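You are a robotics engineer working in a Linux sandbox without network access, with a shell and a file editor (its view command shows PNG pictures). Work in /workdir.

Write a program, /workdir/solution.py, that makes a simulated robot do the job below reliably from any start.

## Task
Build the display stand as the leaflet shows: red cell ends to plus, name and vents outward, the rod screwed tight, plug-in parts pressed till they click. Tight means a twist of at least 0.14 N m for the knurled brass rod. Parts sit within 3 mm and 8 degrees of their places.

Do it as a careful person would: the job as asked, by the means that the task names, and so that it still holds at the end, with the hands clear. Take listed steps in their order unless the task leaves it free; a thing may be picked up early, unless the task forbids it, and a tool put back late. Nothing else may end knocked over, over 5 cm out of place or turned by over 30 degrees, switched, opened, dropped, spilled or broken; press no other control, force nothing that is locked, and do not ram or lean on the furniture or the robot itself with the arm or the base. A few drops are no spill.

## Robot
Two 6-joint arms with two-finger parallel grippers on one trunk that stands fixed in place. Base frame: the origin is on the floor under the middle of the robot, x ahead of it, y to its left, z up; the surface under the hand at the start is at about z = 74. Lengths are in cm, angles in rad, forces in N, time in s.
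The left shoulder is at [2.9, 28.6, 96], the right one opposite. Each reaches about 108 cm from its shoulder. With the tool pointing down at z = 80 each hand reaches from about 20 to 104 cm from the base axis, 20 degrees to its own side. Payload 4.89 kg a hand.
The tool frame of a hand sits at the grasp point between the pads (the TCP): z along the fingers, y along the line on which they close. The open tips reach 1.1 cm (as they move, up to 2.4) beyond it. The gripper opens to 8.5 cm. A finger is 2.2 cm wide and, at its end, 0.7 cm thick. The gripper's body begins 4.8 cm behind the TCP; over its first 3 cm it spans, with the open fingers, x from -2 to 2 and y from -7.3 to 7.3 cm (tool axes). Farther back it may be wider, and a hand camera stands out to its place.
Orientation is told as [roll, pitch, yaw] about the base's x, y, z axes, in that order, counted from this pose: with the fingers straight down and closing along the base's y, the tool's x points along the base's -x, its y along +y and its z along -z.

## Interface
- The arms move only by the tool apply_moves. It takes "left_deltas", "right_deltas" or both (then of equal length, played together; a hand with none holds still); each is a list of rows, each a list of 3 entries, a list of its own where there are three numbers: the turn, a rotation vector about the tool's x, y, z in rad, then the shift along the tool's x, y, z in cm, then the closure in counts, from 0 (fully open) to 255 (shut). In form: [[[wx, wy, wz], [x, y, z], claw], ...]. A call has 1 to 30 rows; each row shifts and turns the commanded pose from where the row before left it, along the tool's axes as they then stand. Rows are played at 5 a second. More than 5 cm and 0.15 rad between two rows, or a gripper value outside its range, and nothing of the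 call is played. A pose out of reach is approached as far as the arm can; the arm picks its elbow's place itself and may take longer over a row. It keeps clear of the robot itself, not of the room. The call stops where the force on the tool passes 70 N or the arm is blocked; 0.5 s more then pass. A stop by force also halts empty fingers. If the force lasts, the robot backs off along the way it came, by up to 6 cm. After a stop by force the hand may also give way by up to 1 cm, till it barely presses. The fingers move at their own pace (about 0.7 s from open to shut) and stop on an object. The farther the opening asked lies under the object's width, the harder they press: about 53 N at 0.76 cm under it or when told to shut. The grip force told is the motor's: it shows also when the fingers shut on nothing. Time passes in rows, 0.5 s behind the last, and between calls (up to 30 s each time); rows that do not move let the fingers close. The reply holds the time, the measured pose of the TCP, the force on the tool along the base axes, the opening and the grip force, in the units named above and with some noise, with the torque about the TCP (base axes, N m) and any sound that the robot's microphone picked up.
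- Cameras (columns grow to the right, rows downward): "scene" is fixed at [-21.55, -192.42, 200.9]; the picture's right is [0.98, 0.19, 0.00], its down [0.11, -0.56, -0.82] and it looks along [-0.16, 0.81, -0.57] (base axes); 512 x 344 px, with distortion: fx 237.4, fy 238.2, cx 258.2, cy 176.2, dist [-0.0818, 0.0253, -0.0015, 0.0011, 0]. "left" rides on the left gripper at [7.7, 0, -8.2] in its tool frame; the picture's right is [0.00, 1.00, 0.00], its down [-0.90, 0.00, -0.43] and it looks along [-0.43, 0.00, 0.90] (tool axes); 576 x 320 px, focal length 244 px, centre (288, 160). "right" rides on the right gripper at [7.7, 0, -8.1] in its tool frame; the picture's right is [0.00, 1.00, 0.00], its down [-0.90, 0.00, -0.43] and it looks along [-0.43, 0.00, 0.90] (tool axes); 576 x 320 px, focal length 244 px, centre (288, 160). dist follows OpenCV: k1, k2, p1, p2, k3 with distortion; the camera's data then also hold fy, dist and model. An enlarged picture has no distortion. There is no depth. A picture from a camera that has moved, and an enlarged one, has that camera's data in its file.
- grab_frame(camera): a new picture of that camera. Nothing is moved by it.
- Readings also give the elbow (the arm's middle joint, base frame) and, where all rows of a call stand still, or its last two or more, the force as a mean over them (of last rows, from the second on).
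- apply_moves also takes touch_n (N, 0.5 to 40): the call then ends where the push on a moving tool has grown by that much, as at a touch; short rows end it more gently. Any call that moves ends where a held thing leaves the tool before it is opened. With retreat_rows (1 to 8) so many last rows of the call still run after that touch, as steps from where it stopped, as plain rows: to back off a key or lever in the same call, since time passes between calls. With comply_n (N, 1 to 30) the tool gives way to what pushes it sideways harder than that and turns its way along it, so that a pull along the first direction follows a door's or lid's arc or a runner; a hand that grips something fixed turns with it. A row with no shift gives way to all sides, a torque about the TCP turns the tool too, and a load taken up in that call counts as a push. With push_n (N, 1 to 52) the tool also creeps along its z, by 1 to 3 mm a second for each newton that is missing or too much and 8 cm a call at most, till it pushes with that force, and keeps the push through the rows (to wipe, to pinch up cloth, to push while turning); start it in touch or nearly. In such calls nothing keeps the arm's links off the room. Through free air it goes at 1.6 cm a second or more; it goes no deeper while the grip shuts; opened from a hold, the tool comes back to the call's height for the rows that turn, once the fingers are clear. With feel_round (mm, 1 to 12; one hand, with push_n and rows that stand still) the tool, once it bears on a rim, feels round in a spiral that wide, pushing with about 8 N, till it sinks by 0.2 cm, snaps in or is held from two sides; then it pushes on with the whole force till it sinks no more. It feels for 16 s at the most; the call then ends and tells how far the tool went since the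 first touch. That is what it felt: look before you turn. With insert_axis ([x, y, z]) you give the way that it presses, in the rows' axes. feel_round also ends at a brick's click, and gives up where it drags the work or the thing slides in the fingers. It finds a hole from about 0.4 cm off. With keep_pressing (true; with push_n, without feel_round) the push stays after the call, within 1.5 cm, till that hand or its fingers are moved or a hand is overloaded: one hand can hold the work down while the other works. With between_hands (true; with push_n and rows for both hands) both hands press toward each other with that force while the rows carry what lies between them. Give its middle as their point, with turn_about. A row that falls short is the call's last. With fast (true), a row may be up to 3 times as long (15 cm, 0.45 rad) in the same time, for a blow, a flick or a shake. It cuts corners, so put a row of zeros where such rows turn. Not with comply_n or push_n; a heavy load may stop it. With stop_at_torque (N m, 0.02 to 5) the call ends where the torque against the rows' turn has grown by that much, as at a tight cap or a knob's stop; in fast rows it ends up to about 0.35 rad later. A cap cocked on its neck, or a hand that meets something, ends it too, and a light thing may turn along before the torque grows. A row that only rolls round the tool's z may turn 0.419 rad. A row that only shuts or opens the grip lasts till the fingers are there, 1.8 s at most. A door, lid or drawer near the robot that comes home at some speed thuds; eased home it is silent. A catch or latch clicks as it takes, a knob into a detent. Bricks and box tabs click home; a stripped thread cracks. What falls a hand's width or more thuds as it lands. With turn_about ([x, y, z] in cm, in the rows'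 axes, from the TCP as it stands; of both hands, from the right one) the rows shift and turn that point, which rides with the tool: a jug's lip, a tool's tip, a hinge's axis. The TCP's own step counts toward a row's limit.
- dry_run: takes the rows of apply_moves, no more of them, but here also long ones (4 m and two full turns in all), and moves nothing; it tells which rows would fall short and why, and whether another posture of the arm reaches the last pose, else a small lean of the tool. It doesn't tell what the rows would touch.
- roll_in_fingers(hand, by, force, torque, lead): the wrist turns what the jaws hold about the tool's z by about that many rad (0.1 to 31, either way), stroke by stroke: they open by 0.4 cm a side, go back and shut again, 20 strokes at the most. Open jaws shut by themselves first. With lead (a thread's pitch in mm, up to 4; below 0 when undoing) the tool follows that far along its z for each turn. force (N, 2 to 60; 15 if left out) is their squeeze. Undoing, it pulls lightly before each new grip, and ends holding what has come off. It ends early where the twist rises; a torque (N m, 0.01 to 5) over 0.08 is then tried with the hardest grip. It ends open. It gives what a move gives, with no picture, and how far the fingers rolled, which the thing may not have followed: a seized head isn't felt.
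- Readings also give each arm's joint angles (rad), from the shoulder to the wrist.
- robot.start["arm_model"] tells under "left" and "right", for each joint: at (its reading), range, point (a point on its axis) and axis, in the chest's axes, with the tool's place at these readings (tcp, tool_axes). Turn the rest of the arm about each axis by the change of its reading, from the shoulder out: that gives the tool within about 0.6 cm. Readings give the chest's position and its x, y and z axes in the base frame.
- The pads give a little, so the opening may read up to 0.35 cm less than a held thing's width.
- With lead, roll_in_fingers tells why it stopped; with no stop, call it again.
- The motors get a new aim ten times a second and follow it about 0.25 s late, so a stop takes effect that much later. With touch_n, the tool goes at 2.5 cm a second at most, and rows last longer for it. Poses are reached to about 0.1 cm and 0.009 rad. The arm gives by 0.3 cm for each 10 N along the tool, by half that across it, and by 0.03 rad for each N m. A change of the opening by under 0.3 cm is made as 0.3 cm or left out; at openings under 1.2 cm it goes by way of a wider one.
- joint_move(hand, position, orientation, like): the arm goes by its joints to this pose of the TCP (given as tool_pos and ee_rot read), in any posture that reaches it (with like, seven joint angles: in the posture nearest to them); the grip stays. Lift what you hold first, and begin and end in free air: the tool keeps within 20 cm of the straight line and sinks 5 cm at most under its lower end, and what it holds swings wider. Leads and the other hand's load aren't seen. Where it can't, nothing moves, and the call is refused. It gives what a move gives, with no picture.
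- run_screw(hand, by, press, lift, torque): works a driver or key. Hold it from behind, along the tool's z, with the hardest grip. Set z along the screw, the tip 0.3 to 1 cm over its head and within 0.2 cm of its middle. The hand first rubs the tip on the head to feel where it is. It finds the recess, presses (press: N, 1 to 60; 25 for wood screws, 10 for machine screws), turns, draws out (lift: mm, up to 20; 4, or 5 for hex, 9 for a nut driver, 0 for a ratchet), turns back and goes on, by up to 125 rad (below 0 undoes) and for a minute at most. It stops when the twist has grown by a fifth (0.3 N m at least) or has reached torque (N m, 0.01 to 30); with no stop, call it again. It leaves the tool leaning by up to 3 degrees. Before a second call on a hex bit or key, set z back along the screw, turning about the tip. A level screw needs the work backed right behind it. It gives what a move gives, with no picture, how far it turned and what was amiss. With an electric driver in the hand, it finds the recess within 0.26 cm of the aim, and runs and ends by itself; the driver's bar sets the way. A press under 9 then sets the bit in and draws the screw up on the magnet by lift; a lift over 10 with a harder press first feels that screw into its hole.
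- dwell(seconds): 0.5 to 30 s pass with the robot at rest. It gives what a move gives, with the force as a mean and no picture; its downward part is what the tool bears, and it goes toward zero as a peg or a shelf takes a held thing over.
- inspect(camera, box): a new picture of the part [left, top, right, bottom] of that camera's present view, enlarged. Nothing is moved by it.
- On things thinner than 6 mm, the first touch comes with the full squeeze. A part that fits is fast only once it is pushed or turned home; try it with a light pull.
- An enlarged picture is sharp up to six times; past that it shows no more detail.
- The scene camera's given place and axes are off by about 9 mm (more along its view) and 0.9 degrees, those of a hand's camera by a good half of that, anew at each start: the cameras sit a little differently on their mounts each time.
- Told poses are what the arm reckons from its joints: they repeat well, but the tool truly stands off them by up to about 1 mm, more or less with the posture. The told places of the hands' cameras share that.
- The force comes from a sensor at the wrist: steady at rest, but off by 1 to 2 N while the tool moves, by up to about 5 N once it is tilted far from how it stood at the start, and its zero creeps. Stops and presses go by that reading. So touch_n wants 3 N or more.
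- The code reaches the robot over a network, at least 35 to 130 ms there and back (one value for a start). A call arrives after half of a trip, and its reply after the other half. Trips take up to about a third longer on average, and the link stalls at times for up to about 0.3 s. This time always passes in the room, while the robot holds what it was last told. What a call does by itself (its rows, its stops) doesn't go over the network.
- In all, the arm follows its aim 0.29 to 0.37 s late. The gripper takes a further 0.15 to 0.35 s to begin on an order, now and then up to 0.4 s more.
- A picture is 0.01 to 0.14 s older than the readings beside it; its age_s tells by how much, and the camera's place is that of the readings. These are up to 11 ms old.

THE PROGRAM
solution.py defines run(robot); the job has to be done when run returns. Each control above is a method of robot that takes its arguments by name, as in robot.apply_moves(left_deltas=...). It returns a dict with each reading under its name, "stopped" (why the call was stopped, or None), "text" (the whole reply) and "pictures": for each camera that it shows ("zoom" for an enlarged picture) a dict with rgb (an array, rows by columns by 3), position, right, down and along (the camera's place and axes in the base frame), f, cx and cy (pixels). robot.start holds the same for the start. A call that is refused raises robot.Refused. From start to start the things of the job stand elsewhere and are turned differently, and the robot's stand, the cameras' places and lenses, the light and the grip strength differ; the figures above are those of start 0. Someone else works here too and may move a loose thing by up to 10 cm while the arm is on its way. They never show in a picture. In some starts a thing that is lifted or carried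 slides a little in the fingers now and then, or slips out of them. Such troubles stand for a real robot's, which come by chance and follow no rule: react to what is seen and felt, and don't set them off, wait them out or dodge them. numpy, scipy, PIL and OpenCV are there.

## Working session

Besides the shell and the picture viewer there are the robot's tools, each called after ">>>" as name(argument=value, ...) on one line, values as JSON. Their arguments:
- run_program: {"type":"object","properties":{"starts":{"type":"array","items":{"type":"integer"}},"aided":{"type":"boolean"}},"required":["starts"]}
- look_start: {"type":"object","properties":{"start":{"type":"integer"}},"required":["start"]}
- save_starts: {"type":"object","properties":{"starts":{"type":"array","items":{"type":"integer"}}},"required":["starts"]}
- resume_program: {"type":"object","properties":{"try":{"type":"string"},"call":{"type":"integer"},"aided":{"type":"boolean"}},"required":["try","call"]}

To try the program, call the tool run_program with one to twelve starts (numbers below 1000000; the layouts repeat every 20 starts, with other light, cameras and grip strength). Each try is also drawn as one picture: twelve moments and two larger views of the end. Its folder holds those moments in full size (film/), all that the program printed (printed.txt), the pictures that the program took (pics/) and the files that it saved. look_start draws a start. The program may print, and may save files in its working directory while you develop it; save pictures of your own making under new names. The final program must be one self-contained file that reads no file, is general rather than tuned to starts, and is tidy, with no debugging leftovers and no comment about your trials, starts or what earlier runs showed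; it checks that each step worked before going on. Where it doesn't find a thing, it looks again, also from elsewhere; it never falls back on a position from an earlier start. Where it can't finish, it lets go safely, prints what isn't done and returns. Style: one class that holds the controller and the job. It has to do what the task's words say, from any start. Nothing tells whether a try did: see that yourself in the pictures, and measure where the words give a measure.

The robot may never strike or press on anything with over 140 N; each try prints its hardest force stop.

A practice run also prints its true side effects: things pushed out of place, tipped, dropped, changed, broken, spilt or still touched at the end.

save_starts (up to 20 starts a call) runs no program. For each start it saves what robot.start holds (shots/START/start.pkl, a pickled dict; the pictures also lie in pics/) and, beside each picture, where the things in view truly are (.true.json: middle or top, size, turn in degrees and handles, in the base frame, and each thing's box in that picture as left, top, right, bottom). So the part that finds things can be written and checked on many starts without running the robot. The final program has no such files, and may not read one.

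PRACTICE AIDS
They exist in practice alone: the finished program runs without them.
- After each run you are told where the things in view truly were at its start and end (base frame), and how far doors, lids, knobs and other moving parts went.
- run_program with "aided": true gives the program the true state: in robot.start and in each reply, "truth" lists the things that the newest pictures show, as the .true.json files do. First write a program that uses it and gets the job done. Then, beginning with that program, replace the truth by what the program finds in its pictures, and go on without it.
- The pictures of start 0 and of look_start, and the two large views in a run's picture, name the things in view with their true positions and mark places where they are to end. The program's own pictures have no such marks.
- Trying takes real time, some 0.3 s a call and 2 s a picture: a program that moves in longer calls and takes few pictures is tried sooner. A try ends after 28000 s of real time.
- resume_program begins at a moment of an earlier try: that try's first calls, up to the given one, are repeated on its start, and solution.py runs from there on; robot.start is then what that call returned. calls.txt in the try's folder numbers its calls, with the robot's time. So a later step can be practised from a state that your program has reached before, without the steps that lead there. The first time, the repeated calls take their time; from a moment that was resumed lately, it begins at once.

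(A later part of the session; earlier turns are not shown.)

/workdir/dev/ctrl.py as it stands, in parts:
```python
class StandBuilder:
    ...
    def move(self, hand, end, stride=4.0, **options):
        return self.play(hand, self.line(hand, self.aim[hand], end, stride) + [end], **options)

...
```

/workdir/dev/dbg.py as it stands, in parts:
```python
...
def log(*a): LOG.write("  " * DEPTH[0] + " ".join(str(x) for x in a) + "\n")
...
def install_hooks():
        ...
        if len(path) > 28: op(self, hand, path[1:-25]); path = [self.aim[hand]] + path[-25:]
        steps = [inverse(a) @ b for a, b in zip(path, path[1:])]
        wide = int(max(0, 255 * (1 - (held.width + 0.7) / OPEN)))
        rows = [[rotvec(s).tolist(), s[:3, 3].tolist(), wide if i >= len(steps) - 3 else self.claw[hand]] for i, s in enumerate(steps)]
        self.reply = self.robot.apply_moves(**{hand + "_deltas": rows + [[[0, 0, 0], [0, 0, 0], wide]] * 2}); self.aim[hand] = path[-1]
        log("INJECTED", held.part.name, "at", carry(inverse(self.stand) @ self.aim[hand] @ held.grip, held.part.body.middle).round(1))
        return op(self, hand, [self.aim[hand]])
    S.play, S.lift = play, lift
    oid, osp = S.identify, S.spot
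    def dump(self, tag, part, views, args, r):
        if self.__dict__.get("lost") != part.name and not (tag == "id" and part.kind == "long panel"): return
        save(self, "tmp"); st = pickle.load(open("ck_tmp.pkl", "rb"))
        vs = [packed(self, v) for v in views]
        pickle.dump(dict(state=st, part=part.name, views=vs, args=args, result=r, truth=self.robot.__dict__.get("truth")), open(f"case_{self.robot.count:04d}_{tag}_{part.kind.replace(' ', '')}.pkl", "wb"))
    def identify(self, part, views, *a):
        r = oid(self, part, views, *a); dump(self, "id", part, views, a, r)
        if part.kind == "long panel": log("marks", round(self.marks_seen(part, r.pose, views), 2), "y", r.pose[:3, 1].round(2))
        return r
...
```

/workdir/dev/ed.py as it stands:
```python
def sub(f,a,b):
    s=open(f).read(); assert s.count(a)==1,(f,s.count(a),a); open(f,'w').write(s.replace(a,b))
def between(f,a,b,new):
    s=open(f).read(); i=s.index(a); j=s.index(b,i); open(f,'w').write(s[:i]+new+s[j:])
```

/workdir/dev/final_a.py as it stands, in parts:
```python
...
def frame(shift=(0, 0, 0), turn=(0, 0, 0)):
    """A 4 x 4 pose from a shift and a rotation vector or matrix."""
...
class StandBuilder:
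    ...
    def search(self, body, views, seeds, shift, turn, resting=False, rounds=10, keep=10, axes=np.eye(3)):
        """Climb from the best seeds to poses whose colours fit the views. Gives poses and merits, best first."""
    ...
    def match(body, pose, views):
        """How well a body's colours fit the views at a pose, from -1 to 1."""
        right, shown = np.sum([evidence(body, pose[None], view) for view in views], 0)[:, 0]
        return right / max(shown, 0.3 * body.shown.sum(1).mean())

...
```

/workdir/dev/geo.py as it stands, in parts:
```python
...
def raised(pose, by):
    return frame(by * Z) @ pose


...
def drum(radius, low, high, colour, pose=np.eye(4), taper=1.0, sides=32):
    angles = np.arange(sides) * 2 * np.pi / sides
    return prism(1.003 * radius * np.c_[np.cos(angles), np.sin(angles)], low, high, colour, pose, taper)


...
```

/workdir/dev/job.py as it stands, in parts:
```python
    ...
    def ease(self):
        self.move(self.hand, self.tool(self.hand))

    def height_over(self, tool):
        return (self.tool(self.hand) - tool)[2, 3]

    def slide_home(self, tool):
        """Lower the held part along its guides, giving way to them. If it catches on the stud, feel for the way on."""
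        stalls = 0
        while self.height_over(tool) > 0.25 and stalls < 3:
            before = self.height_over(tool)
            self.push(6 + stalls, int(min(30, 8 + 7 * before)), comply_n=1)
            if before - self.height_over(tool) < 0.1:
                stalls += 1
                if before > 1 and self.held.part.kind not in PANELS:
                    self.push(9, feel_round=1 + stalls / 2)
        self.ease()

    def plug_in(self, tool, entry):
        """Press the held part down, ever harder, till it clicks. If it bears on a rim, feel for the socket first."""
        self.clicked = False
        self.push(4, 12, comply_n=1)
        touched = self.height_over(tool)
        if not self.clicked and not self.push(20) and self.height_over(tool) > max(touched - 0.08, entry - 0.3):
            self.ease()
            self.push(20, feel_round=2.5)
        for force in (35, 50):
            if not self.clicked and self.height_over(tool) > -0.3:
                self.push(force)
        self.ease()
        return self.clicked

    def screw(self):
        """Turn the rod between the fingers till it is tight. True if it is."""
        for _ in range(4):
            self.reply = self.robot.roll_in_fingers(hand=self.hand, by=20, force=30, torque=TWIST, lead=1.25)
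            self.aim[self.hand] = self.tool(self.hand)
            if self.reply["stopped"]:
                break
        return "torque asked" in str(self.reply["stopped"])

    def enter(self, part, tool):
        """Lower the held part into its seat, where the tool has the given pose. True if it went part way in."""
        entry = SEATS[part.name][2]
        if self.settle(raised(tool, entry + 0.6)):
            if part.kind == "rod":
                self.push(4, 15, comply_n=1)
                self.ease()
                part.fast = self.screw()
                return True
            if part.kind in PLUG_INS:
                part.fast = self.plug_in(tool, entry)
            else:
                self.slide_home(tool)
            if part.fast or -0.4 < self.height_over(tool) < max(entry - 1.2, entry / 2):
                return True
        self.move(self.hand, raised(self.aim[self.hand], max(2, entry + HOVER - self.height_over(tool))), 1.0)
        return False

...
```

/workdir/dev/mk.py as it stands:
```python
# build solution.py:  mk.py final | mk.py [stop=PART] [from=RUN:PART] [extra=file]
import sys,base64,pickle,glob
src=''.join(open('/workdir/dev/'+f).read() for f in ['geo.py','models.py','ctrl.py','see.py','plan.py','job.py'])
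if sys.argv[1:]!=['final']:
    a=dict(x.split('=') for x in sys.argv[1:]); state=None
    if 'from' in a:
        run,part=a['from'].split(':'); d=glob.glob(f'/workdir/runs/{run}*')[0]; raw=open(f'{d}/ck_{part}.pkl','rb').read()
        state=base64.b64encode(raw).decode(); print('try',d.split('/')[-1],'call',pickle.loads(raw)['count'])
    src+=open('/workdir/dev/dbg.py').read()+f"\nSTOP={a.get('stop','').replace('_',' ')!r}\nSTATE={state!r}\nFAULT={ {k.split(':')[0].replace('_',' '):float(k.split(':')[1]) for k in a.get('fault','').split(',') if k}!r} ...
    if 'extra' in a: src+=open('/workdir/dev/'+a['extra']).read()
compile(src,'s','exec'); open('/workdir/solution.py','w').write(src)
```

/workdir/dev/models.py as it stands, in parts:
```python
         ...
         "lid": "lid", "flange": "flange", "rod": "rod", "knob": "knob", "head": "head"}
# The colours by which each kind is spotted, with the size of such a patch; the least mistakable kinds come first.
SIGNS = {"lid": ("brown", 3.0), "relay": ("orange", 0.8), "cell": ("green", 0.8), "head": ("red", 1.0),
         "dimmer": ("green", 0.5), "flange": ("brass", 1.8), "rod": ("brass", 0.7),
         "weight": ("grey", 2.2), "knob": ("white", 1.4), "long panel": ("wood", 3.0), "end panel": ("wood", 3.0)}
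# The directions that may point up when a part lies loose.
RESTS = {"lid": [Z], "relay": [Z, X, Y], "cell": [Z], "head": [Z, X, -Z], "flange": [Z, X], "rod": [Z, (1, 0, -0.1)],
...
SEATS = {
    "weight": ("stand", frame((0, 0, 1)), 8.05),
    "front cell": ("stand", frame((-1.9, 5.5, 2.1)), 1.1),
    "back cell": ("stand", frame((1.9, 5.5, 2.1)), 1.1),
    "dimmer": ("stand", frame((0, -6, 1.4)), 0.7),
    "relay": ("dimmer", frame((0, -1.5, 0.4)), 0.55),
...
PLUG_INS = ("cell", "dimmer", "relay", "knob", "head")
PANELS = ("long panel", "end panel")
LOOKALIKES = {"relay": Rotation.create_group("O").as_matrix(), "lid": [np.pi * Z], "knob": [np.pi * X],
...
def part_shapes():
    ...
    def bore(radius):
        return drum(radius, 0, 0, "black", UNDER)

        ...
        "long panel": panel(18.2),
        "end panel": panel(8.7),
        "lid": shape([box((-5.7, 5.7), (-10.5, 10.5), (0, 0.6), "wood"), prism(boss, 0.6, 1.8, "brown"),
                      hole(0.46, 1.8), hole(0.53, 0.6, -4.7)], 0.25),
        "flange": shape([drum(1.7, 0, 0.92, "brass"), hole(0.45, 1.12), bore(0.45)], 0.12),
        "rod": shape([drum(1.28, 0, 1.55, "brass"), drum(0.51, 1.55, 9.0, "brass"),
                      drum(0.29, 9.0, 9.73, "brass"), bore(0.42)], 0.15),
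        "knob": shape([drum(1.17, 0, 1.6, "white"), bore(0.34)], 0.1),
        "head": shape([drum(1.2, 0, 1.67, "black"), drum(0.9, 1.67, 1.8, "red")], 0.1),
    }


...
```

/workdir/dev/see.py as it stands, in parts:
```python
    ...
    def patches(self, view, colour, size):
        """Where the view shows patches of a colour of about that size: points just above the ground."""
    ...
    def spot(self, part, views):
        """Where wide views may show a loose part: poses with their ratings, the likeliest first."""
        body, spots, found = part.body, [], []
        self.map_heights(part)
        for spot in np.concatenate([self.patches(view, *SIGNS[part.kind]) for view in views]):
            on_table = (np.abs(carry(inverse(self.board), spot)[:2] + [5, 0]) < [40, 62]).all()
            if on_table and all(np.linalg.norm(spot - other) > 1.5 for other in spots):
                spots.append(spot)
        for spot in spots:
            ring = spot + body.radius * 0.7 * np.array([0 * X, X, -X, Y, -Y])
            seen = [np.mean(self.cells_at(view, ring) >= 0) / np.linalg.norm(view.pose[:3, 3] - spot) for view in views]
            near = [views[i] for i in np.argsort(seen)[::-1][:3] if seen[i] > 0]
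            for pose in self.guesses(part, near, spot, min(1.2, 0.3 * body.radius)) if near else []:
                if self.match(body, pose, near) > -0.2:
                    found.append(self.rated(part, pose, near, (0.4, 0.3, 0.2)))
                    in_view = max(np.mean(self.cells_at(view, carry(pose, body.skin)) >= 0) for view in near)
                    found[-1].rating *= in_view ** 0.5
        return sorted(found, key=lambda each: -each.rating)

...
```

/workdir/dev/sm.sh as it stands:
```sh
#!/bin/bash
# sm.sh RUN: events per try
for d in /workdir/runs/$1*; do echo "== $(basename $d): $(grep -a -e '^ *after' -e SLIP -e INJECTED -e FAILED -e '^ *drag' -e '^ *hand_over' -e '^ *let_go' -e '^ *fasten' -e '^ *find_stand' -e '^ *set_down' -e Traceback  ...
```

```bash
cd /workdir/dev; sed -n 120,210p dbg.py
```

```text
        save(self, "tmp"); st = pickle.load(open("ck_tmp.pkl", "rb"))
        vs = [packed(self, v) for v in views]
        pickle.dump(dict(state=st, part=part.name, views=vs, args=args, result=r, truth=self.robot.__dict__.get("truth")), open(f"case_{self.robot.count:04d}_{tag}_{part.kind.replace(' ', '')}.pkl", "wb"))
    def identify(self, part, views, *a):
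        r = oid(self, part, views, *a); dump(self, "id", part, views, a, r)
        if part.kind == "long panel": log("marks", round(self.marks_seen(part, r.pose, views), 2), "y", r.pose[:3, 1].round(2))
        return r
    def spot(self, part, views):
        r = osp(self, part, views); dump(self, "spot", part, views, (), r[:5]); return r
    S.identify, S.spot = identify, spot
    for n in HOOKED:
        if hasattr(S, n): hook(n)
    for n in ("plan", "calibrate"): hook(n, True)
    oc = S.creep
    def creep(self, goal, stride, force, *a, **k):
        r = oc(self, goal, stride, force, *a, **k)
        if self.held: log(f"creep {stride} {force} off {(self.tool(self.hand) - goal)[:3, 3].round(2)} rot {rotvec(self.tool(self.hand) @ inverse(goal))} z {self.tool(self.hand)[2, 3]:.2f} f{self.reply[self.hand + '_force']}")
        return r
    S.creep = creep
    ost = S.settle
    def settle(self, tool):
        n = self.robot.count; ok = ost(self, tool); self.robot.ref = tool
        log(f"settle x{self.robot.count - n} off {(self.tool(self.hand) - tool)[:3, 3].round(2)} rot {rotvec(self.tool(self.hand) @ inverse(tool))} p{tool[:3, 3].round(2)}"); return ok
    S.settle = settle
    ow, ocu, ofind, oadv = S.weigh_up, S.close_up, S.find, S.advance
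    def close_up(self, *a, **k):
        self.robot.last = ocu(self, *a, **k); return self.robot.last
    def true_off(self, part, pose):
        t = self.robot.__dict__.get("truth") or []
        if isinstance(t, dict): t = [x for v in t.values() for x in (v if isinstance(v, list) else [])]
        key = {"front cell": "cell", "back cell": "cell", "dimmer": "dimmer board", "left panel": "end panel", "right panel": "end panel", "rod": "brass rod"}.get(part.name, part.name)
        m = carry(pose, part.body.middle); c = [x for x in t if key in x["name"] and "centre" in x]
        if not c: return ""
        x = min(c, key=lambda x: np.linalg.norm(x["centre"] - m)); return f"true{(x['centre'] - m).round(2)} tilt{x.get('tilt')}"
    def weigh_up(self):
        g = self.held.grip; ow(self); v = self.robot.last; p = self.held.part; pose = v.tool @ self.held.grip
        share = of(self, p.body, pose, [v], [1e-3] * 6, (0.04,))[1]
        log(f"weigh {p.kind} #{v.call} {share:.2f} {self.match(p.body, pose, [v]):.2f} moved {(carry(pose, p.body.middle) - carry(v.tool @ g, p.body.middle)).round(2)} {rotvec(self.held.grip @ inverse(g)).round(2)}", true_off(self, p, pose))
        pickle.dump(dict(part=p.name, grip=g, result=self.held.grip, width=self.held.width, tool=self.tool(self.hand), hand=self.hand, true=true_off(self, p, pose), truth=self.robot.__dict__.get("truth"), view=packed(self, v)), open(f"weigh_{v.call:04d}.pkl", "wb"))
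        cv2.imwrite(f"fit_{v.call:04d}_{p.kind.replace(' ', '')}_weigh.jpg", crop(v, p.body, pose, 320)[..., ::-1])
    def find(self, part):
        ofind(self, part); log("found", part.name, brief(part.pose), "height", brief(self.height_in_seat(part)), true_off(self, part, part.pose))
    def advance(self, part):
        save(self, f"{part.name}_{self.robot.count}")
        try: oadv(self, part)
        except InterruptedError as e: self.lost = part.name; log("SLIP", part.name, carry(inverse(self.stand) @ part.pose, part.body.middle).round(1)); raise
        log("after", part.name, "height", brief(self.height_in_seat(part)), "fast", part.fast, true_off(self, part, part.pose))
    S.weigh_up, S.close_up, S.find, S.advance = weigh_up, close_up, find, advance
    ots = S.turn_seen
    def turn_seen(self):
        got = []
        self.fit = lambda *a, **k: got.append(of(self, *a, **k)) or got[-1]
        try: r = ots(self)
        finally: del self.fit
        if got:
            v = self.robot.last; p = self.held.part; tool = self.tool(self.hand); pose, share = max(got, key=lambda g: g[1])
            log(f"side {p.kind} #{v.call} {share:.2f} {brief(r)} raw {rotvec(inverse(tool) @ pose @ inverse(self.held.grip))[1]:.3f} off {(carry(pose, p.body.middle) - carry(tool @ self.held.grip, p.body.middle)).round(2)}", true_off(self, p, pose))
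            cv2.imwrite(f"fit_{v.call:04d}_{p.kind.replace(' ', '')}_side.jpg", crop(v, p.body, pose, 320)[..., ::-1])
            save(self, "tmp"); pickle.dump(dict(state=pickle.load(open("ck_tmp.pkl", "rb")), part=p.name, grip=self.held.grip, width=self.held.width, view=packed(self, v), truth=self.robot.__dict__.get("truth")), open(f"side_{v.call:04d}.pkl", "wb"))
        return r
    S.turn_seen = turn_seen
    orr = S.route
    def route(self, hand, goal):
        r = orr(self, hand, goal)
        if not r: log("NO ROUTE", brief(self.aim[hand]), brief(goal))
        return r
    S.route = route
HOOKED = "survey install study grip set_down insert fasten screw let_go hand_over find_stand drag".split()
def restore(robot, state):
    b = StandBuilder.__new__(StandBuilder)
    b.__dict__.update(state); b.robot = robot
    b.shapes = {"stand": stand_shape(), **part_shapes()}
    b.parts = {n: Record(**p, body=b.shapes[p["kind"]]) for n, p in state["parts"].items()}
    b.shots = {h: {**s, "rgb": np.zeros(s["shape"], np.uint8)} for h, s in state["shots"].items()}
    b.loads = {h: None for h in HANDS}; b.heights = None
    return b
def run(robot):
    install_hooks(); t = time.time()
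    try:
        if STATE:
            state = pickle.loads(base64.b64decode(STATE)); b = restore(Spy(robot, state["count"]), state)
        else: b = StandBuilder(Spy(robot, 0))
        b.work()
        log("END")
    except Exception:
        log(traceback.format_exc()); print(traceback.format_exc()[-600:])
    print(f"real {time.time() - t:.0f}s")
```

```bash
cd /workdir/dev; cat > ../solution.py <<'E'
import numpy as np
from scipy.spatial.transform import Rotation
def run(robot):
    r=robot.start
    def show(tag,r):
        print(tag,r['right_tool_pos'],r['right_ee_rot'],r['right_force'],r['right_width'],r['stopped'],[l for l in r['text'].split('\n') if 'went' in l or 'heard' in l])
        z=robot.inspect(camera='right',box=[200,0,376,98]); robot.inspect(camera='left',box=[240,110,336,164])
        print('    ',[(t['name'],t.get('centre'),t.get('tilt')) for t in z.get('truth',[]) if 'rod' in t['name']])
    show('start',r)
    R=Rotation.from_euler('xyz',r['right_ee_rot']).as_matrix()@np.diag([-1.,1,-1]); ax=(-R[2]).tolist()
    def push(f,n=8,**k): return robot.apply_moves(right_deltas=[[[0,0,0],[0,0,0],213]]*n,push_n=f,insert_axis=ax,**k)
    show('4',push(4,12,comply_n=1)); show('20',push(20)); 
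E
```

```text
(no output)
```

>>> resume_program(try="023_start115", call=509, aided=true)

```text
start 115: the program ran to its end; ended at 1094 s after 8 calls; force stops 0; side effects: stand head is still touched; picture: runs/024_start115/film.png
truly, at the start (base frame, cm): ballast weight middle [58.9, 8.5, 75.7], turned -44.0 degrees; name panel middle [67.0, 17.5, 77.1], turned -90.0 degrees; vent panel middle [72.0, 17.5, 77.1], turned -90.0 degrees; end panel middle [77.0, 23.0, 77.1], turned -90.0 degrees; end panel middle [77.0, 11.5, 77.1], turned -90.0 degrees; stand lid middle [71.5, -34.5, 75.8], turned -90.0 degrees; brass flange middle [60.0, -25.0, 75.4], turned -90.0 degrees; green cell middle [44.3, 16.4, 74.7], turned -106.0 degrees; green cell middle [51.0, 8.5, 75.6], turned 15.0 degrees; dimmer board middle [52.9, 20.7, 76.0], turned -19.0 degrees; orange relay middle [63.9, 27.8, 75.7], turned -178.0 degrees; knurled brass rod middle [61.9, -38.7, 75.8], turned -114.0 degrees; padded rod head middle [62.1, -43.1, 75.8], turned -169.0 degrees; dimmer knob middle [47.6, -39.8, 75.3], turned -90.0 degrees; stand floor middle [62.0, -8.0, 79.4], turned -90.0 degrees; blue project board middle [64.5, -8.0, 74.9], turned -90.0 degrees
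truly, at the end (base frame, cm): ballast weight middle [62.0, -8.0, 76.7], turned -97.0 degrees; name panel middle [57.3, -7.9, 78.1], turned -90.0 degrees; vent panel middle [66.8, -8.1, 78.1], turned -90.0 degrees; end panel middle [62.0, 1.6, 78.1], turned 0.0 degrees; end panel middle [62.1, -17.6, 78.1], turned 180.0 degrees; stand lid middle [62.0, -7.9, 81.2], turned -90.0 degrees; brass flange middle [62.1, -8.0, 82.6], turned -109.0 degrees; green cell middle [63.9, -2.5, 77.0], turned -90.0 degrees; dimmer board middle [62.0, -14.0, 79.0], turned -90.0 degrees; orange relay middle [62.0, -15.5, 77.6], turned -91.0 degrees; knurled brass rod middle [62.0, -8.0, 88.1], turned 4.0 degrees; padded rod head middle [61.8, -8.0, 93.9], turned -169.0 degrees; dimmer knob middle [62.0, -12.7, 81.8], turned -164.0 degrees; stand floor middle [62.0, -8.0, 79.4], turned -90.0 degrees; blue project board middle [64.5, -8.0, 74.9], turned -90.0 degrees; stand leaflet middle [92.1, -9.1, 87.3], turned -90.0 degrees
start [61.9, -8.06, 97.2] [-0.002, 0.008, 0.003] [-0.8, -0.3, 0.5] 2.35 None []
     [('knurled brass rod', [62.0, -8.0, 88.1], 0), ('padded rod head', [61.8, -8.1, 94.9], 0)]
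4 [61.97, -8.03, 96.22] [-0.009, 0.012, 0.004] [0.3, 0.4, 5.4] 2.35 None []
     [('knurled brass rod', [62.0, -8.0, 88.1], 0), ('padded rod head', [61.8, -8.0, 93.9], 1)]
20 [61.97, -8.03, 96.21] [-0.009, 0.01, 0.004] [-2.8, -1.4, 18.2] 2.35 None []
     [('knurled brass rod', [62.0, -8.0, 88.1], 0), ('padded rod head', [61.8, -8.0, 93.9], 0)]
```

```bash
cd /workdir/dev; cp final_a.py ../solution.py; cat > pl.py <<'E'
import re,glob,collections
out=collections.defaultdict(list)
for f in sorted(glob.glob('/workdir/runs/0[12][0-9]*/log.txt')):
    run=f.split('/')[3]
    if run<'014': continue
    cur=None;seq=None
    for l in open(f,errors='ignore'):
        m=re.match(r'\s*(insert|fasten|after|grip) (.*?) (@|height)',l)
        if m: cur=m.group(2) if m.group(1)=='insert' else None; seq=None
        m=re.search(r'settle x.* p\[(.*)\]',l)
        if m and cur: seq=[float(m.group(1).split()[2])-0.6,run]; out[cur.replace('front ','').replace('back ','')].append(seq)
        m=re.search(r'push(\d+) (feel\S+ )?.*?p\[(.*?)\]',l)
        if m and seq: seq.append((m.group(1)+('f' if m.group(2) else ''),float(m.group(3).split()[2])-seq[0],'snap' in l))
for k in ['cell','dimmer','relay','knob','head']:
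    S=[s for s in out[k] if len(s)>2]
    print(k,len(S),collections.Counter('-'.join(x[0]+'*'*x[2] for x in s[2:]) for s in S))
    print('  touch/sink by 20 w/o click:',' '.join(f"{s[2][1]:.2f}/{s[2][1]-s[3][1]:.2f}{'F' if len(s)>4 and 'f' in s[4][0] else ''}" for s in sorted([s for s in S if len(s)>3 and not s[3][2]],key=lambda s:s[2][1]-s[3][1])[:22]))
    for s in S:
        if not s[-1][2]: print('  noclick',s[1],[(a,round(b,2)) for a,b,c in s[2:]])
E
python3 pl.py
```

```text
cell 103 Counter({'4-20*': 103})
  touch/sink by 20 w/o click: 
dimmer 51 Counter({'4-20-35*': 33, '4-20*': 8, '4-20-35-50*': 8, '4-20-35-50': 1, '4-20-35-50-50f*': 1})
  touch/sink by 20 w/o click: 0.25/0.00 0.28/0.00 -0.52/0.01 -0.46/0.01 -0.53/0.01 -0.34/0.02 -0.26/0.02 -0.24/0.02 -0.48/0.02 -0.53/0.02 -0.51/0.02 -0.62/0.02 -0.52/0.02 -0.48/0.02 -0.46/0.02 -0.50/0.02 -0.50/0.02 -0.51/0.02 -0.49/0.02 -0.55/0.02 -0.58/0.02 -0.27/0.02
  noclick 019_start24 [('4', 0.25), ('20', 0.25), ('35', 0.25), ('50', 0.24)]
relay 48 Counter({'4-20-35*': 47, '4-20-20f-35*': 1})
  touch/sink by 20 w/o click: 0.10/0.01F 0.05/0.12 -0.03/0.13 0.15/0.15 0.04/0.15 0.08/0.16 0.03/0.16 -0.01/0.17 0.22/0.18 0.12/0.18 0.13/0.18 0.17/0.18 -0.10/0.19 -0.00/0.19 0.11/0.19 0.04/0.19 0.09/0.20 -0.01/0.21 0.03/0.22 -0.04/0.22 0.06/0.22 0.14/0.23
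knob 47 Counter({'4-20*': 17, '4-20-35*': 12, '4-20-35-50': 7, '4-20-35-50*': 3, '4-20-35-50-50f*': 3, '4-20-20f*': 3, '4-20-20f-35*': 2})
  touch/sink by 20 w/o click: -0.09/0.00 0.05/0.00 -0.25/0.00 -0.08/0.00 0.00/0.00 -0.08/0.00 -0.33/0.00 -0.08/0.00 -0.16/0.00 -0.22/0.00 -0.01/0.00F -0.07/0.00F 0.01/0.00F -0.20/0.00F -0.19/0.01 -0.13/0.01 0.02/0.01 -0.13/0.01F -0.67/0.02 -0.63/0.02 -0.90/0.02 -0.52/0.03
  noclick 016_start0 [('4', -0.09), ('20', -0.09), ('35', -0.72), ('50', -1.23)]
  noclick 016_start2 [('4', -0.19), ('20', -0.2), ('35', -0.83), ('50', -1.47)]
  noclick 016_start2 [('4', -0.25), ('20', -0.25), ('35', -0.8), ('50', -1.73)]
  noclick 016_start2 [('4', 0.02), ('20', 0.01), ('35', -0.58), ('50', -1.44)]
  noclick 016_start2 [('4', -0.08), ('20', -0.08), ('35', -0.6), ('50', -1.07)]
  noclick 019_start20 [('4', -0.08), ('20', -0.08), ('35', -0.22), ('50', -1.54)]
  noclick 019_start26 [('4', -0.16), ('20', -0.16), ('35', -0.16), ('50', -0.17)]
head 41 Counter({'4-20-35*': 22, '4-20*': 15, '4-20-35-50': 2, '4-20-20f-35*': 1, '4-20-20f*': 1})
  touch/sink by 20 w/o click: 0.05/0.00 0.02/0.00 0.08/0.00F 0.15/0.00F 0.07/0.22 -0.06/0.24 -0.06/0.25 0.13/0.27 -0.06/0.29 -0.11/0.29 0.11/0.30 -0.44/0.30 -0.04/0.30 -0.21/0.30 -0.04/0.31 -0.09/0.31 -0.13/0.31 -0.06/0.33 -0.02/0.33 -0.13/0.33 -0.07/0.34 0.04/0.34
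  noclick 019_start26 [('4', 0.05), ('20', 0.05), ('35', -0.93), ('50', -6.65)]
  noclick 019_start26 [('4', 0.02), ('20', 0.02), ('35', -0.68), ('50', -6.69)]
```

```bash
cd /workdir/dev; grep -a -h "feel" ../runs/0[12]*/log.txt | grep -a -o "stopped.*" | sed 's/stopped in row [0-9]*: //; s/ |.*//' | cut -c1-110 | sort | uniq -c; grep -a -h "feel" ../runs/0[12]*/log.txt | grep -a -v -c stopped
cat > e13.py <<'E'
from ed import *
between('job.py','    def plug_in(self','    def screw(self)','''    def plug_in(self, part, tool):
        """Press the held part down, ever harder, till it clicks. Where it does not give, feel round for the socket.
        True if it gave way."""
        self.clicked = False
        self.push(4, 12, comply_n=1)
        touched = self.height_over(tool)
        entered = part.kind in LOOSE_FITS and touched < SEATS[part.name][2] - 0.4
        for force in (20, 35, 50):
            if self.clicked or self.height_over(tool) < min(touched, 0) - 0.3 or self.push(force):
                break
            if self.height_over(tool) > touched - 0.08 and (force == 50 or not entered):
                self.ease()
                self.push(force, feel_round=1.5 + force / 20)
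        part.fast, sunk = self.clicked, touched - self.height_over(tool)
        self.ease()
        return part.fast or sunk > 0.15

''')
between('job.py','            if part.kind in PLUG_INS:\n                part.fast = self.plug_in','        self.move(self.hand, raised(self.aim[self.hand], max(2','''            if part.kind in PLUG_INS:
                gave = self.plug_in(part, tool)
            else:
                gave = self.slide_home(tool)
            if part.fast or gave and -0.4 < self.height_over(tool) < max(entry - 1.2, entry / 2):
                return True
''')
sub('job.py','''        """Lower the held part along its guides, giving way to them. If it catches on the stud, feel for the way on."""
        stalls = 0
''','''        """Lower the held part along its guides, giving way to them. If it catches on the stud, feel for the way on.
        True if it went down."""
        start, stalls = self.height_over(tool), 0
''')
sub('job.py','''                    self.push(9, feel_round=1 + stalls / 2)
        self.ease()
''','''                    self.push(9, feel_round=1 + stalls / 2)
        self.ease()
        return self.height_over(tool) < start - 1
''')
between('models.py','# The colours by which each kind','# The directions that may point up','''# The colours by which each kind is spotted, with the size of such a patch; the least mistakable kinds come first.
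SIGNS = {"lid": {"brown": 3.0}, "relay": {"orange": 0.8}, "cell": {"green": 0.8}, "head": {"red": 1.0, "black": 1.4},
         "dimmer": {"green": 0.5}, "flange": {"brass": 1.8}, "rod": {"brass": 0.7}, "weight": {"grey": 2.2},
         "knob": {"white": 1.4}, "long panel": {"wood": 3.0}, "end panel": {"wood": 3.0}}
''')
sub('models.py','''PANELS = (''','''# The plug-in parts that drop well into their sockets before they need a push.
LOOSE_FITS = ("dimmer", "knob")
PANELS = (''')
sub('see.py','''        for spot in np.concatenate([self.patches(view, *SIGNS[part.kind]) for view in views]):''',
'''        signs = SIGNS[part.kind].items()
        for spot in np.concatenate([self.patches(view, colour, size) for colour, size in signs for view in views]):''')
sub('models.py','''drum(0.9, 1.67, 1.8, "red")], 0.1)''','''drum(0.9, 1.67, 1.8, "red"), bore(0.32)], 0.1)''')
E
python3 e13.py; python3 mk.py stop=none; ls ../runs/023_start115/pics | tail -3; cat cs.py | head -30
```

```text
     58 it sank and bears again, or is held from two sides
      2 stopped in row 8 (left hand): it sank and bears again, or is held from two sides; the commanded pose is now th
      2 stopped in row 8 (right hand): it sank and bears again, or is held from two sides; the commanded pose is now t
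      2 the held thing left the tool
56
605_zoom.png
606_zoom.json
606_zoom.png
# offline replay of identify cases
from t23 import *
def restore(state):
    b = StandBuilder.__new__(StandBuilder); b.__dict__.update(state)
    b.shapes = {"stand": stand_shape(), **part_shapes()}
    b.parts = {n: Record(**p, body=b.shapes[p["kind"]]) for n, p in state["parts"].items()}
    b.shots = {h: {**s, "rgb": np.zeros(s["shape"], np.uint8)} for h, s in state["shots"].items()}
    b.loads = {h: None for h in HANDS}; b.heights = None
    return b
def case(f):
    d=pickle.load(open(f,'rb')); b=restore(d['state']); vs=[unpack(v) for v in d['views']]
    return d,b,b.parts[d['part']],vs
def tilt(p): return np.degrees(np.arccos(np.clip(p[2,2],-1,1)))
def report(d,p,r):
    m=carry(r.pose,p.body.middle); t=truth(d,d['part'],m)
    if not t: return 0,f'{r.rating:.2f} no truth'
    e=t['centre']-m; tt=t.get('tilt') or 0
    return max(np.abs(e).max(),abs(min(tt,180-tt)-min(tilt(r.pose),180-tilt(r.pose)))/10),f"{r.rating:.2f} err{e.round(2)} tilt {tilt(r.pose):.0f}/{tt} at{carry(inverse(d['state']['stand']),m).round(1)}"
if __name__=='__main__':
    for f in sorted(glob.glob(f'/workdir/runs/{sys.argv[1]}*/case_*_id_{sys.argv[2]}*.pkl')):
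        d=pickle.load(open(f,'rb')); b=restore(d['state']); p=b.parts[d['part']]
        e,txt=report(d,p,d['result'])
        if e>.25: print(f[18:-4],len(d['views']),txt)
```

```bash
cd /workdir/dev; python3 - <<'E'
from ed import *
sub('dbg.py','''    oid, osp = S.identify, S.spot
''','''    oen = S.enter
    def enter(self, part, tool):
        done = self.__dict__.setdefault("misaimed", [])
        if FAULT.get("aim") and part.name not in done:
            done.append(part.name); a = self.dice.random() * 6.283
            off = np.r_[FAULT["aim"] * np.cos(a), FAULT["aim"] * np.sin(a), self.dice.uniform(-0.2, 0.4)]
            log("MISAIM", part.name, off.round(2)); tool = frame(off) @ tool
        r = oen(self, part, tool)
        if not r: log("NOT ENTERED", part.name)
        return r
    S.enter = enter
    oid, osp = S.identify, S.spot
''')
E
sed -i 's/-e SLIP -e INJECTED/-e SLIP -e "NOT ENT" -e INJECTED/' sm.sh; python3 mk.py stop=none fault=aim:0.18,head:0.9 seed=5
```

```text
(no output)
```

>>> run_program(starts=[115,41,42,43,44,45], aided=true)

```text
start 115: the program ran to its end; ended at 1380 s after 627 calls; force stops 0; side effects: none; picture: runs/025_start115/film.png
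truly, at the start (base frame, cm): ballast weight middle [58.9, 8.5, 75.7], turned -44.0 degrees; name panel middle [67.0, 17.5, 77.1], turned -90.0 degrees; vent panel middle [72.0, 17.5, 77.1], turned -90.0 degrees; end panel middle [77.0, 23.0, 77.1], turned -90.0 degrees; end panel middle [77.0, 11.5, 77.1], turned -90.0 degrees; stand lid middle [71.5, -34.5, 75.8], turned -90.0 degrees; brass flange middle [60.0, -25.0, 75.4], turned -90.0 degrees; green cell middle [44.3, 16.4, 74.7], turned -106.0 degrees; green cell middle [51.0, 8.5, 75.6], turned 15.0 degrees; dimmer board middle [52.9, 20.7, 76.0], turned -19.0 degrees; orange relay middle [63.9, 27.8, 75.7], turned -178.0 degrees; knurled brass rod middle [61.9, -38.7, 75.8], turned -114.0 degrees; padded rod head middle [62.1, -43.1, 75.8], turned -169.0 degrees; dimmer knob middle [47.6, -39.8, 75.3], turned -90.0 degrees; stand floor middle [62.0, -8.0, 79.4], turned -90.0 degrees; blue project board middle [64.5, -8.0, 74.9], turned -90.0 degrees
truly, at the end (base frame, cm): ballast weight middle [62.2, -8.0, 76.7], turned -96.0 degrees; name panel middle [57.3, -8.0, 78.1], turned -90.0 degrees; vent panel middle [66.9, -8.1, 78.1], turned -90.0 degrees; end panel middle [62.2, 1.5, 78.1], turned -1.0 degrees; end panel middle [62.1, -17.6, 78.1], turned 0.0 degrees; stand lid middle [62.2, -8.1, 81.2], turned -90.0 degrees; brass flange middle [62.2, -8.1, 82.6], turned -94.0 degrees; green cell middle [64.1, -2.6, 77.0], turned -90.0 degrees; dimmer board middle [62.1, -14.0, 79.0], turned -90.0 degrees; orange relay middle [62.1, -15.6, 77.5], turned -91.0 degrees; knurled brass rod middle [62.2, -8.0, 88.1], turned 38.0 degrees; padded rod head middle [62.2, -8.0, 93.1], turned -175.0 degrees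; dimmer knob middle [62.2, -12.7, 81.8], turned -150.0 degrees
The stand is built.
real 4062s

start 41: the program ran to its end; ended at 1344 s after 660 calls; force stops 0; side effects: none; picture: runs/025_start41/film.png
truly, at the start (base frame, cm): ballast weight middle [52.1, -8.2, 75.3], turned 123.0 degrees; name panel middle [72.0, 27.5, 77.1], turned -90.0 degrees; vent panel middle [77.0, 27.5, 77.1], turned -90.0 degrees; end panel middle [82.0, 33.0, 77.1], turned -90.0 degrees; end panel middle [82.0, 21.5, 77.1], turned -90.0 degrees; stand lid middle [76.5, -24.5, 75.8], turned -90.0 degrees; brass flange middle [65.0, -15.0, 75.4], turned -90.0 degrees; green cell middle [54.2, -0.4, 75.6], turned 133.0 degrees; dimmer board middle [63.0, 33.9, 76.0], turned 175.0 degrees; orange relay middle [69.2, 41.4, 75.7], turned 62.0 degrees; knurled brass rod middle [65.3, -26.5, 75.8], turned 8.0 degrees; padded rod head middle [65.3, -33.8, 75.8], turned 105.0 degrees; dimmer knob middle [55.6, -19.9, 75.7], turned 89.0 degrees; stand floor middle [67.0, 2.0, 79.4], turned -90.0 degrees; blue project board middle [69.5, 2.0, 74.9], turned -90.0 degrees; blue t-shirt middle [84.8, 57.3, 78.4], its own corners (two of the hem, then the upper outer ends) [[84.0, 66.7, 74.3], [86.6, 56.3, 74.2], [71.9, 65.4, 75.2], [90.7, 64.2, 74.1]], the middle of its top edge [81.6, 46.3, 74.5], 12% lying open
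truly, at the end (base frame, cm): name panel middle [62.3, 2.1, 78.1], turned -90.0 degrees; vent panel middle [71.9, 2.0, 78.1], turned -90.0 degrees; end panel middle [67.1, 11.6, 78.1], turned 0.0 degrees; end panel middle [67.1, -7.5, 78.1], turned -180.0 degrees; stand lid middle [67.1, 2.1, 81.2], turned -90.0 degrees; brass flange middle [67.0, 2.0, 82.6], turned -38.0 degrees; dimmer board middle [67.1, -3.9, 79.0], turned -90.0 degrees; orange relay middle [67.1, -5.4, 77.6], turned -90.0 degrees; knurled brass rod middle [67.1, 2.1, 88.1], turned 106.0 degrees; padded rod head middle [67.1, 2.1, 93.1], turned 94.0 degrees; dimmer knob middle [67.1, -2.6, 81.8], turned 5.0 degrees
Trouble: the weight slipped out of the fingers.
Trouble: the right panel slipped out of the fingers.
Trouble: the head slipped out of the fingers.
The stand is built.
real 3842s

start 42: the program ran to its end; ended at 1159 s after 538 calls; force stops 0; side effects: none; picture: runs/025_start42/film.png
truly, at the start (base frame, cm): ballast weight middle [45.6, -5.3, 74.8], turned 47.0 degrees; name panel middle [72.0, 22.5, 77.1], turned -90.0 degrees; vent panel middle [77.0, 22.5, 77.1], turned -90.0 degrees; end panel middle [82.0, 28.0, 77.1], turned -90.0 degrees; end panel middle [82.0, 16.5, 77.1], turned -90.0 degrees; stand lid middle [76.5, -29.5, 75.8], turned -90.0 degrees; brass flange middle [65.0, -20.0, 75.4], turned -90.0 degrees; green cell middle [63.6, 15.5, 75.6], turned 43.0 degrees; dimmer board middle [63.8, 28.5, 76.0], turned 38.0 degrees; orange relay middle [75.3, 34.3, 75.7], turned -129.0 degrees; knurled brass rod middle [65.0, -27.0, 79.8], turned -90.0 degrees; padded rod head middle [66.7, -38.8, 75.8], turned -113.0 degrees;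 dimmer knob middle [45.5, -19.3, 74.8], turned 123.0 degrees; stand floor middle [67.0, -3.0, 79.4], turned -90.0 degrees; blue project board middle [69.5, -3.0, 74.9], turned -90.0 degrees; blue t-shirt middle [84.8, 52.3, 78.4], its own corners (two of the hem, then the upper outer ends) [[84.0, 61.7, 74.3], [86.6, 51.3, 74.2], [71.9, 60.4, 75.2], [90.7, 59.2, 74.1]], the middle of its top edge [81.6, 41.3, 74.5], 12% lying open
truly, at the end (base frame, cm): name panel middle [62.3, -3.1, 78.1], turned -90.0 degrees; vent panel middle [71.9, -3.1, 78.1], turned -90.0 degrees; end panel middle [67.0, 6.5, 78.1], turned 0.0 degrees; end panel middle [67.1, -12.6, 78.1], turned 0.0 degrees; stand lid middle [67.0, -3.1, 81.2], turned -89.0 degrees; brass flange middle [67.0, -3.1, 82.6], turned -42.0 degrees; green cell middle [68.9, 2.4, 77.0], turned -90.0 degrees; dimmer board middle [67.1, -9.1, 79.0], turned -90.0 degrees; orange relay middle [67.1, -10.6, 77.5], turned 90.0 degrees; knurled brass rod middle [67.1, -3.1, 88.1], turned -154.0 degrees; padded rod head middle [67.1, -3.1, 93.1], turned -109.0 degrees; dimmer knob middle [67.1, -7.8, 81.8], turned 50.0 degrees
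The stand is built.
real 3202s

start 43: the program ran to its end; ended at 1388 s after 616 calls; force stops 0; side effects: none; picture: runs/025_start43/film.png
truly, at the start (base frame, cm): ballast weight middle [48.6, -6.2, 75.7], turned 73.0 degrees; name panel middle [67.0, 22.5, 77.1], turned -90.0 degrees; vent panel middle [72.0, 22.5, 77.1], turned -90.0 degrees; end panel middle [77.0, 28.0, 77.1], turned -90.0 degrees; end panel middle [77.0, 16.5, 77.1], turned -90.0 degrees; stand lid middle [71.5, -29.5, 75.8], turned -90.0 degrees; brass flange middle [60.0, -20.0, 75.4], turned -90.0 degrees; green cell middle [41.9, 20.5, 74.7], turned -170.0 degrees; green cell middle [57.5, 15.3, 75.6], turned -132.0 degrees; dimmer board middle [44.8, 32.5, 75.1], turned -81.0 degrees; orange relay middle [65.5, 39.3, 74.7], turned -7.0 degrees; knurled brass rod middle [60.0, -27.0, 79.8], turned -90.0 degrees; padded rod head middle [62.9, -35.8, 75.8], turned 101.0 degrees; stand floor middle [62.0, -3.0, 79.4], turned -90.0 degrees; blue project board middle [64.5, -3.0, 74.9], turned -90.0 degrees
truly, at the end (base frame, cm): ballast weight middle [62.1, -3.2, 76.7], turned 130.0 degrees; name panel middle [57.3, -3.0, 78.1], turned -90.0 degrees; vent panel middle [66.8, -3.1, 78.1], turned -90.0 degrees; end panel middle [62.0, 6.5, 78.1], turned 0.0 degrees; end panel middle [62.0, -12.7, 78.1], turned 0.0 degrees; stand lid middle [62.0, -3.1, 81.2], turned -90.0 degrees; brass flange middle [62.1, -3.1, 82.6], turned -38.0 degrees; green cell middle [60.2, 2.4, 77.0], turned -90.0 degrees; green cell middle [64.0, 2.4, 77.0], turned -90.0 degrees; dimmer board middle [62.0, -9.1, 79.0], turned -91.0 degrees; orange relay middle [62.0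, -10.6, 77.6], turned 89.0 degrees; knurled brass rod middle [62.1, -3.1, 88.1], turned -146.0 degrees; padded rod head middle [62.1, -3.1, 93.1], turned 85.0 degrees; dimmer knob middle [62.1, -7.8, 81.8], turned -41.0 degrees
Trouble: the dimmer slipped out of the fingers.
Trouble: the rod slipped out of the fingers.
The stand is built.
real 4008s

start 44: the program ran to its end; ended at 1359 s after 608 calls; force stops 0; side effects: none; picture: runs/025_start44/film.png
truly, at the start (base frame, cm): ballast weight middle [52.3, -1.7, 75.7], turned 105.0 degrees; name panel middle [67.0, 17.5, 77.1], turned -90.0 degrees; vent panel middle [72.0, 17.5, 77.1], turned -90.0 degrees; end panel middle [77.0, 23.0, 77.1], turned -90.0 degrees; end panel middle [77.0, 11.5, 77.1], turned -90.0 degrees; stand lid middle [76.6, -42.1, 75.8], turned 156.0 degrees; brass flange middle [60.0, -25.0, 75.4], turned -90.0 degrees; green cell middle [45.0, 16.7, 74.7], turned -130.0 degrees; green cell middle [51.3, -10.7, 75.6], turned -81.0 degrees; dimmer board middle [50.4, 27.9, 75.9], turned 82.0 degrees; orange relay middle [61.0, 25.5, 75.7], turned -90.0 degrees; knurled brass rod middle [55.6, -47.2, 75.5], turned -85.0 degrees; padded rod head middle [65.0, -22.2, 75.8], turned 93.0 degrees; dimmer knob middle [47.8, -28.3, 75.4], turned -15.0 degrees; stand floor middle [62.0, -8.0, 79.4], turned -90.0 degrees; blue project board middle [64.5, -8.0, 74.9], turned -90.0 degrees
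truly, at the end (base frame, cm): ballast weight middle [62.1, -8.1, 76.7], turned 161.0 degrees; name panel middle [57.3, -8.0, 78.1], turned -90.0 degrees; vent panel middle [66.9, -8.2, 78.1], turned -90.0 degrees; end panel middle [62.2, 1.5, 78.1], turned 0.0 degrees; end panel middle [62.0, -17.7, 78.1], turned 0.0 degrees; stand lid middle [62.1, -8.1, 81.2], turned -90.0 degrees; brass flange middle [62.1, -8.1, 82.6], turned -90.0 degrees; green cell middle [60.2, -2.6, 77.0], turned -90.0 degrees; green cell middle [64.0, -2.6, 77.0], turned -90.0 degrees; dimmer board middle [62.0, -14.1, 79.0], turned -90.0 degrees; orange relay middle [62.0, -15.6, 77.5], turned -91.0 degrees; knurled brass rod middle [62.1, -8.1, 88.1], turned 31.0 degrees; padded rod head middle [62.1, -8.1, 93.1], turned 165.0 degrees; dimmer knob middle [62.0, -12.8, 81.8], turned -72.0 degrees
The stand is built.
real 3745s

start 45: the program ran to its end; ended at 1277 s after 579 calls; force stops 0; side effects: none; picture: runs/025_start45/film.png
truly, at the start (base frame, cm): ballast weight middle [54.4, 16.8, 75.7], turned 31.0 degrees; name panel middle [67.0, 27.5, 77.1], turned -90.0 degrees; vent panel middle [72.0, 27.5, 77.1], turned -90.0 degrees; end panel middle [77.0, 33.0, 77.1], turned -90.0 degrees; end panel middle [77.0, 21.5, 77.1], turned -90.0 degrees; stand lid middle [73.1, -31.0, 75.8], turned 77.0 degrees; brass flange middle [60.0, -15.0, 75.4], turned -90.0 degrees; green cell middle [56.9, 26.0, 75.6], turned -90.0 degrees; orange relay middle [71.7, 40.5, 75.7], turned 142.0 degrees; knurled brass rod middle [56.9, -36.0, 75.8], turned 156.0 degrees; padded rod head middle [62.7, -33.7, 75.8], turned 94.0 degrees; dimmer knob middle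 [51.6, -27.9, 75.7], turned 92.0 degrees; blue t-shirt middle [79.8, 57.3, 78.4], its own corners (two of the hem, then the upper outer ends) [[79.0, 66.7, 74.3], [81.6, 56.3, 74.2], [66.9, 65.4, 75.2], [85.7, 64.2, 74.1]], the middle of its top edge [76.6, 46.3, 74.5], 12% lying open; stand floor middle [62.0, 2.0, 79.4], turned -90.0 degrees; blue project board middle [64.5, 2.0, 74.9], turned -90.0 degrees
truly, at the end (base frame, cm): ballast weight middle [62.1, 2.0, 76.7], turned 96.0 degrees; name panel middle [57.3, 2.0, 78.1], turned -90.0 degrees; vent panel middle [66.9, 2.0, 78.1], turned -90.0 degrees; end panel middle [62.1, 11.6, 78.1], turned 0.0 degrees; end panel middle [62.1, -7.6, 78.1], turned 180.0 degrees; stand lid middle [62.2, 2.0, 81.2], turned -90.0 degrees; brass flange middle [62.1, 2.0, 82.6], turned -40.0 degrees; green cell middle [60.2, 7.5, 77.0], turned -90.0 degrees; orange relay middle [62.1, -5.5, 77.5], turned -90.0 degrees; knurled brass rod middle [62.1, 2.0, 88.1], turned -119.0 degrees; padded rod head middle [62.1, 2.0, 93.1], turned 111.0 degrees; dimmer knob middle [62.1, -2.7, 81.8], turned 10.0 degrees
Trouble: the flange slipped out of the fingers.
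Trouble: the head slipped out of the fingers.
The stand is built.
real 3545s
```

```bash
cd /workdir/dev; ./sm.sh 025; sed -i "s/if run<'014'/if run<'025'/" pl.py; python3 pl.py | cut -c1-260
```

```text
== 025_start115: .weight; dn; .dimmer?; .dimmer; NOT ENTERED nameP; .nameP; .ventP?; .ventP; NOT ENTERED leftP; .leftP; NOT ENTERED rightP; .rightP; dn; .rod?; .rod; INJECTED head at [-.1 .2 18.9]; NOT ENTERED head; NOT ENTERED head; let_go; dn; .head?; .head; 
== 025_start41: SLIP weight [. -.2 5.8]; .weight; dn; .dimmer?; .dimmer; NOT ENTERED nameP; .nameP; NOT ENTERED ventP; .ventP; SLIP rightP [15. 19.5 6.3]; NOT ENTERED rightP; .rightP; .lid?; .lid; dn; .rod?; .rod; NOT ENTERED knob; NOT ENTERED knob; let_go; dn; .knob?; .knob; INJECTED head at [-1.8 -31.4 7.]; SLIP head [-1.8 -31.4 7.]; .head; 
== 025_start42: .weight; dn; .dimmer?; dn; .dimmer?; .dimmer; NOT ENTERED nameP; .nameP; NOT ENTERED leftP; .leftP; fasten knob; .knob; 
== 025_start43: .weight; dn; .dimmer?; dn; .dimmer?; SLIP dimmer [-18. 4. 5.9]; .dimmer; dn; .relay?; .relay; NOT ENTERED nameP; .nameP; NOT ENTERED ventP; .ventP; NOT ENTERED leftP; .leftP; NOT ENTERED rightP; .rightP; SLIP rod [-1.3 -15.7 11.8]; .rod; 
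== 025_start44: .weight; .backC?; .backC; dn; .dimmer?; .dimmer; .ventP^1.854; .ventP; NOT ENTERED rightP; .rightP; .flange^0.656; .flange; dn; .rod?; .rod; fasten rod; .rod; .knob?; .knob; 
== 025_start45: .weight; dn; .dimmer?; .dimmer; NOT ENTERED leftP; .leftP; SLIP flange [-1. -7.8 10.1]; find_stand; .flange^0.640; .flange; dn; .rod?; .rod; INJECTED head at [.2 -17.9 13.6]; SLIP head [.1 -17.9 13.6]; .head; 
cell 12 Counter({'4-20*': 12})
  touch/sink by 20 w/o click: 
dimmer 6 Counter({'4-20-20f*': 3, '4-20-20f-35*': 2, '4-20-20f-35-50*': 1})
  touch/sink by 20 w/o click: 0.38/0.00F -0.16/0.00F 0.06/0.00F -0.30/0.00F -0.04/0.01F 0.09/0.01F
relay 6 Counter({'4-20-35*': 3, '4-20-20f-35*': 3})
  touch/sink by 20 w/o click: -0.13/0.00F 0.12/0.00F 0.29/0.01F 0.29/0.20 0.28/0.23 -0.03/0.23
knob 8 Counter({'4-20-35*': 3, '4-20-20f*': 2, '4-20': 2, '4-20-35-50': 1})
  touch/sink by 20 w/o click: -0.50/0.00 -0.35/0.00F -0.03/0.01F -0.68/0.02 -0.62/0.44 -1.14/0.50 -0.13/0.89 0.01/1.23
  noclick 025_start41 [('4', -0.5), ('20', -0.5), ('35', -0.62), ('50', -1.91)]
  noclick 025_start41 [('4', -1.14), ('20', -1.64)]
  noclick 025_start42 [('4', 0.01), ('20', -1.22)]
head 8 Counter({'4-20-35*': 4, '4-20-20f': 2, '4-20-20f-35*': 1, '4-20*': 1})
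  touch/sink by 20 w/o click: 0.19/0.00F -0.42/0.01F -1.04/0.01F -0.07/0.20 -0.07/0.29 0.10/0.33 -0.03/0.57
  noclick 025_start115 [('4', -0.42), ('20', -0.43), ('20f', -1.16)]
  noclick 025_start115 [('4', -1.04), ('20', -1.05), ('20f', -1.56)]
```

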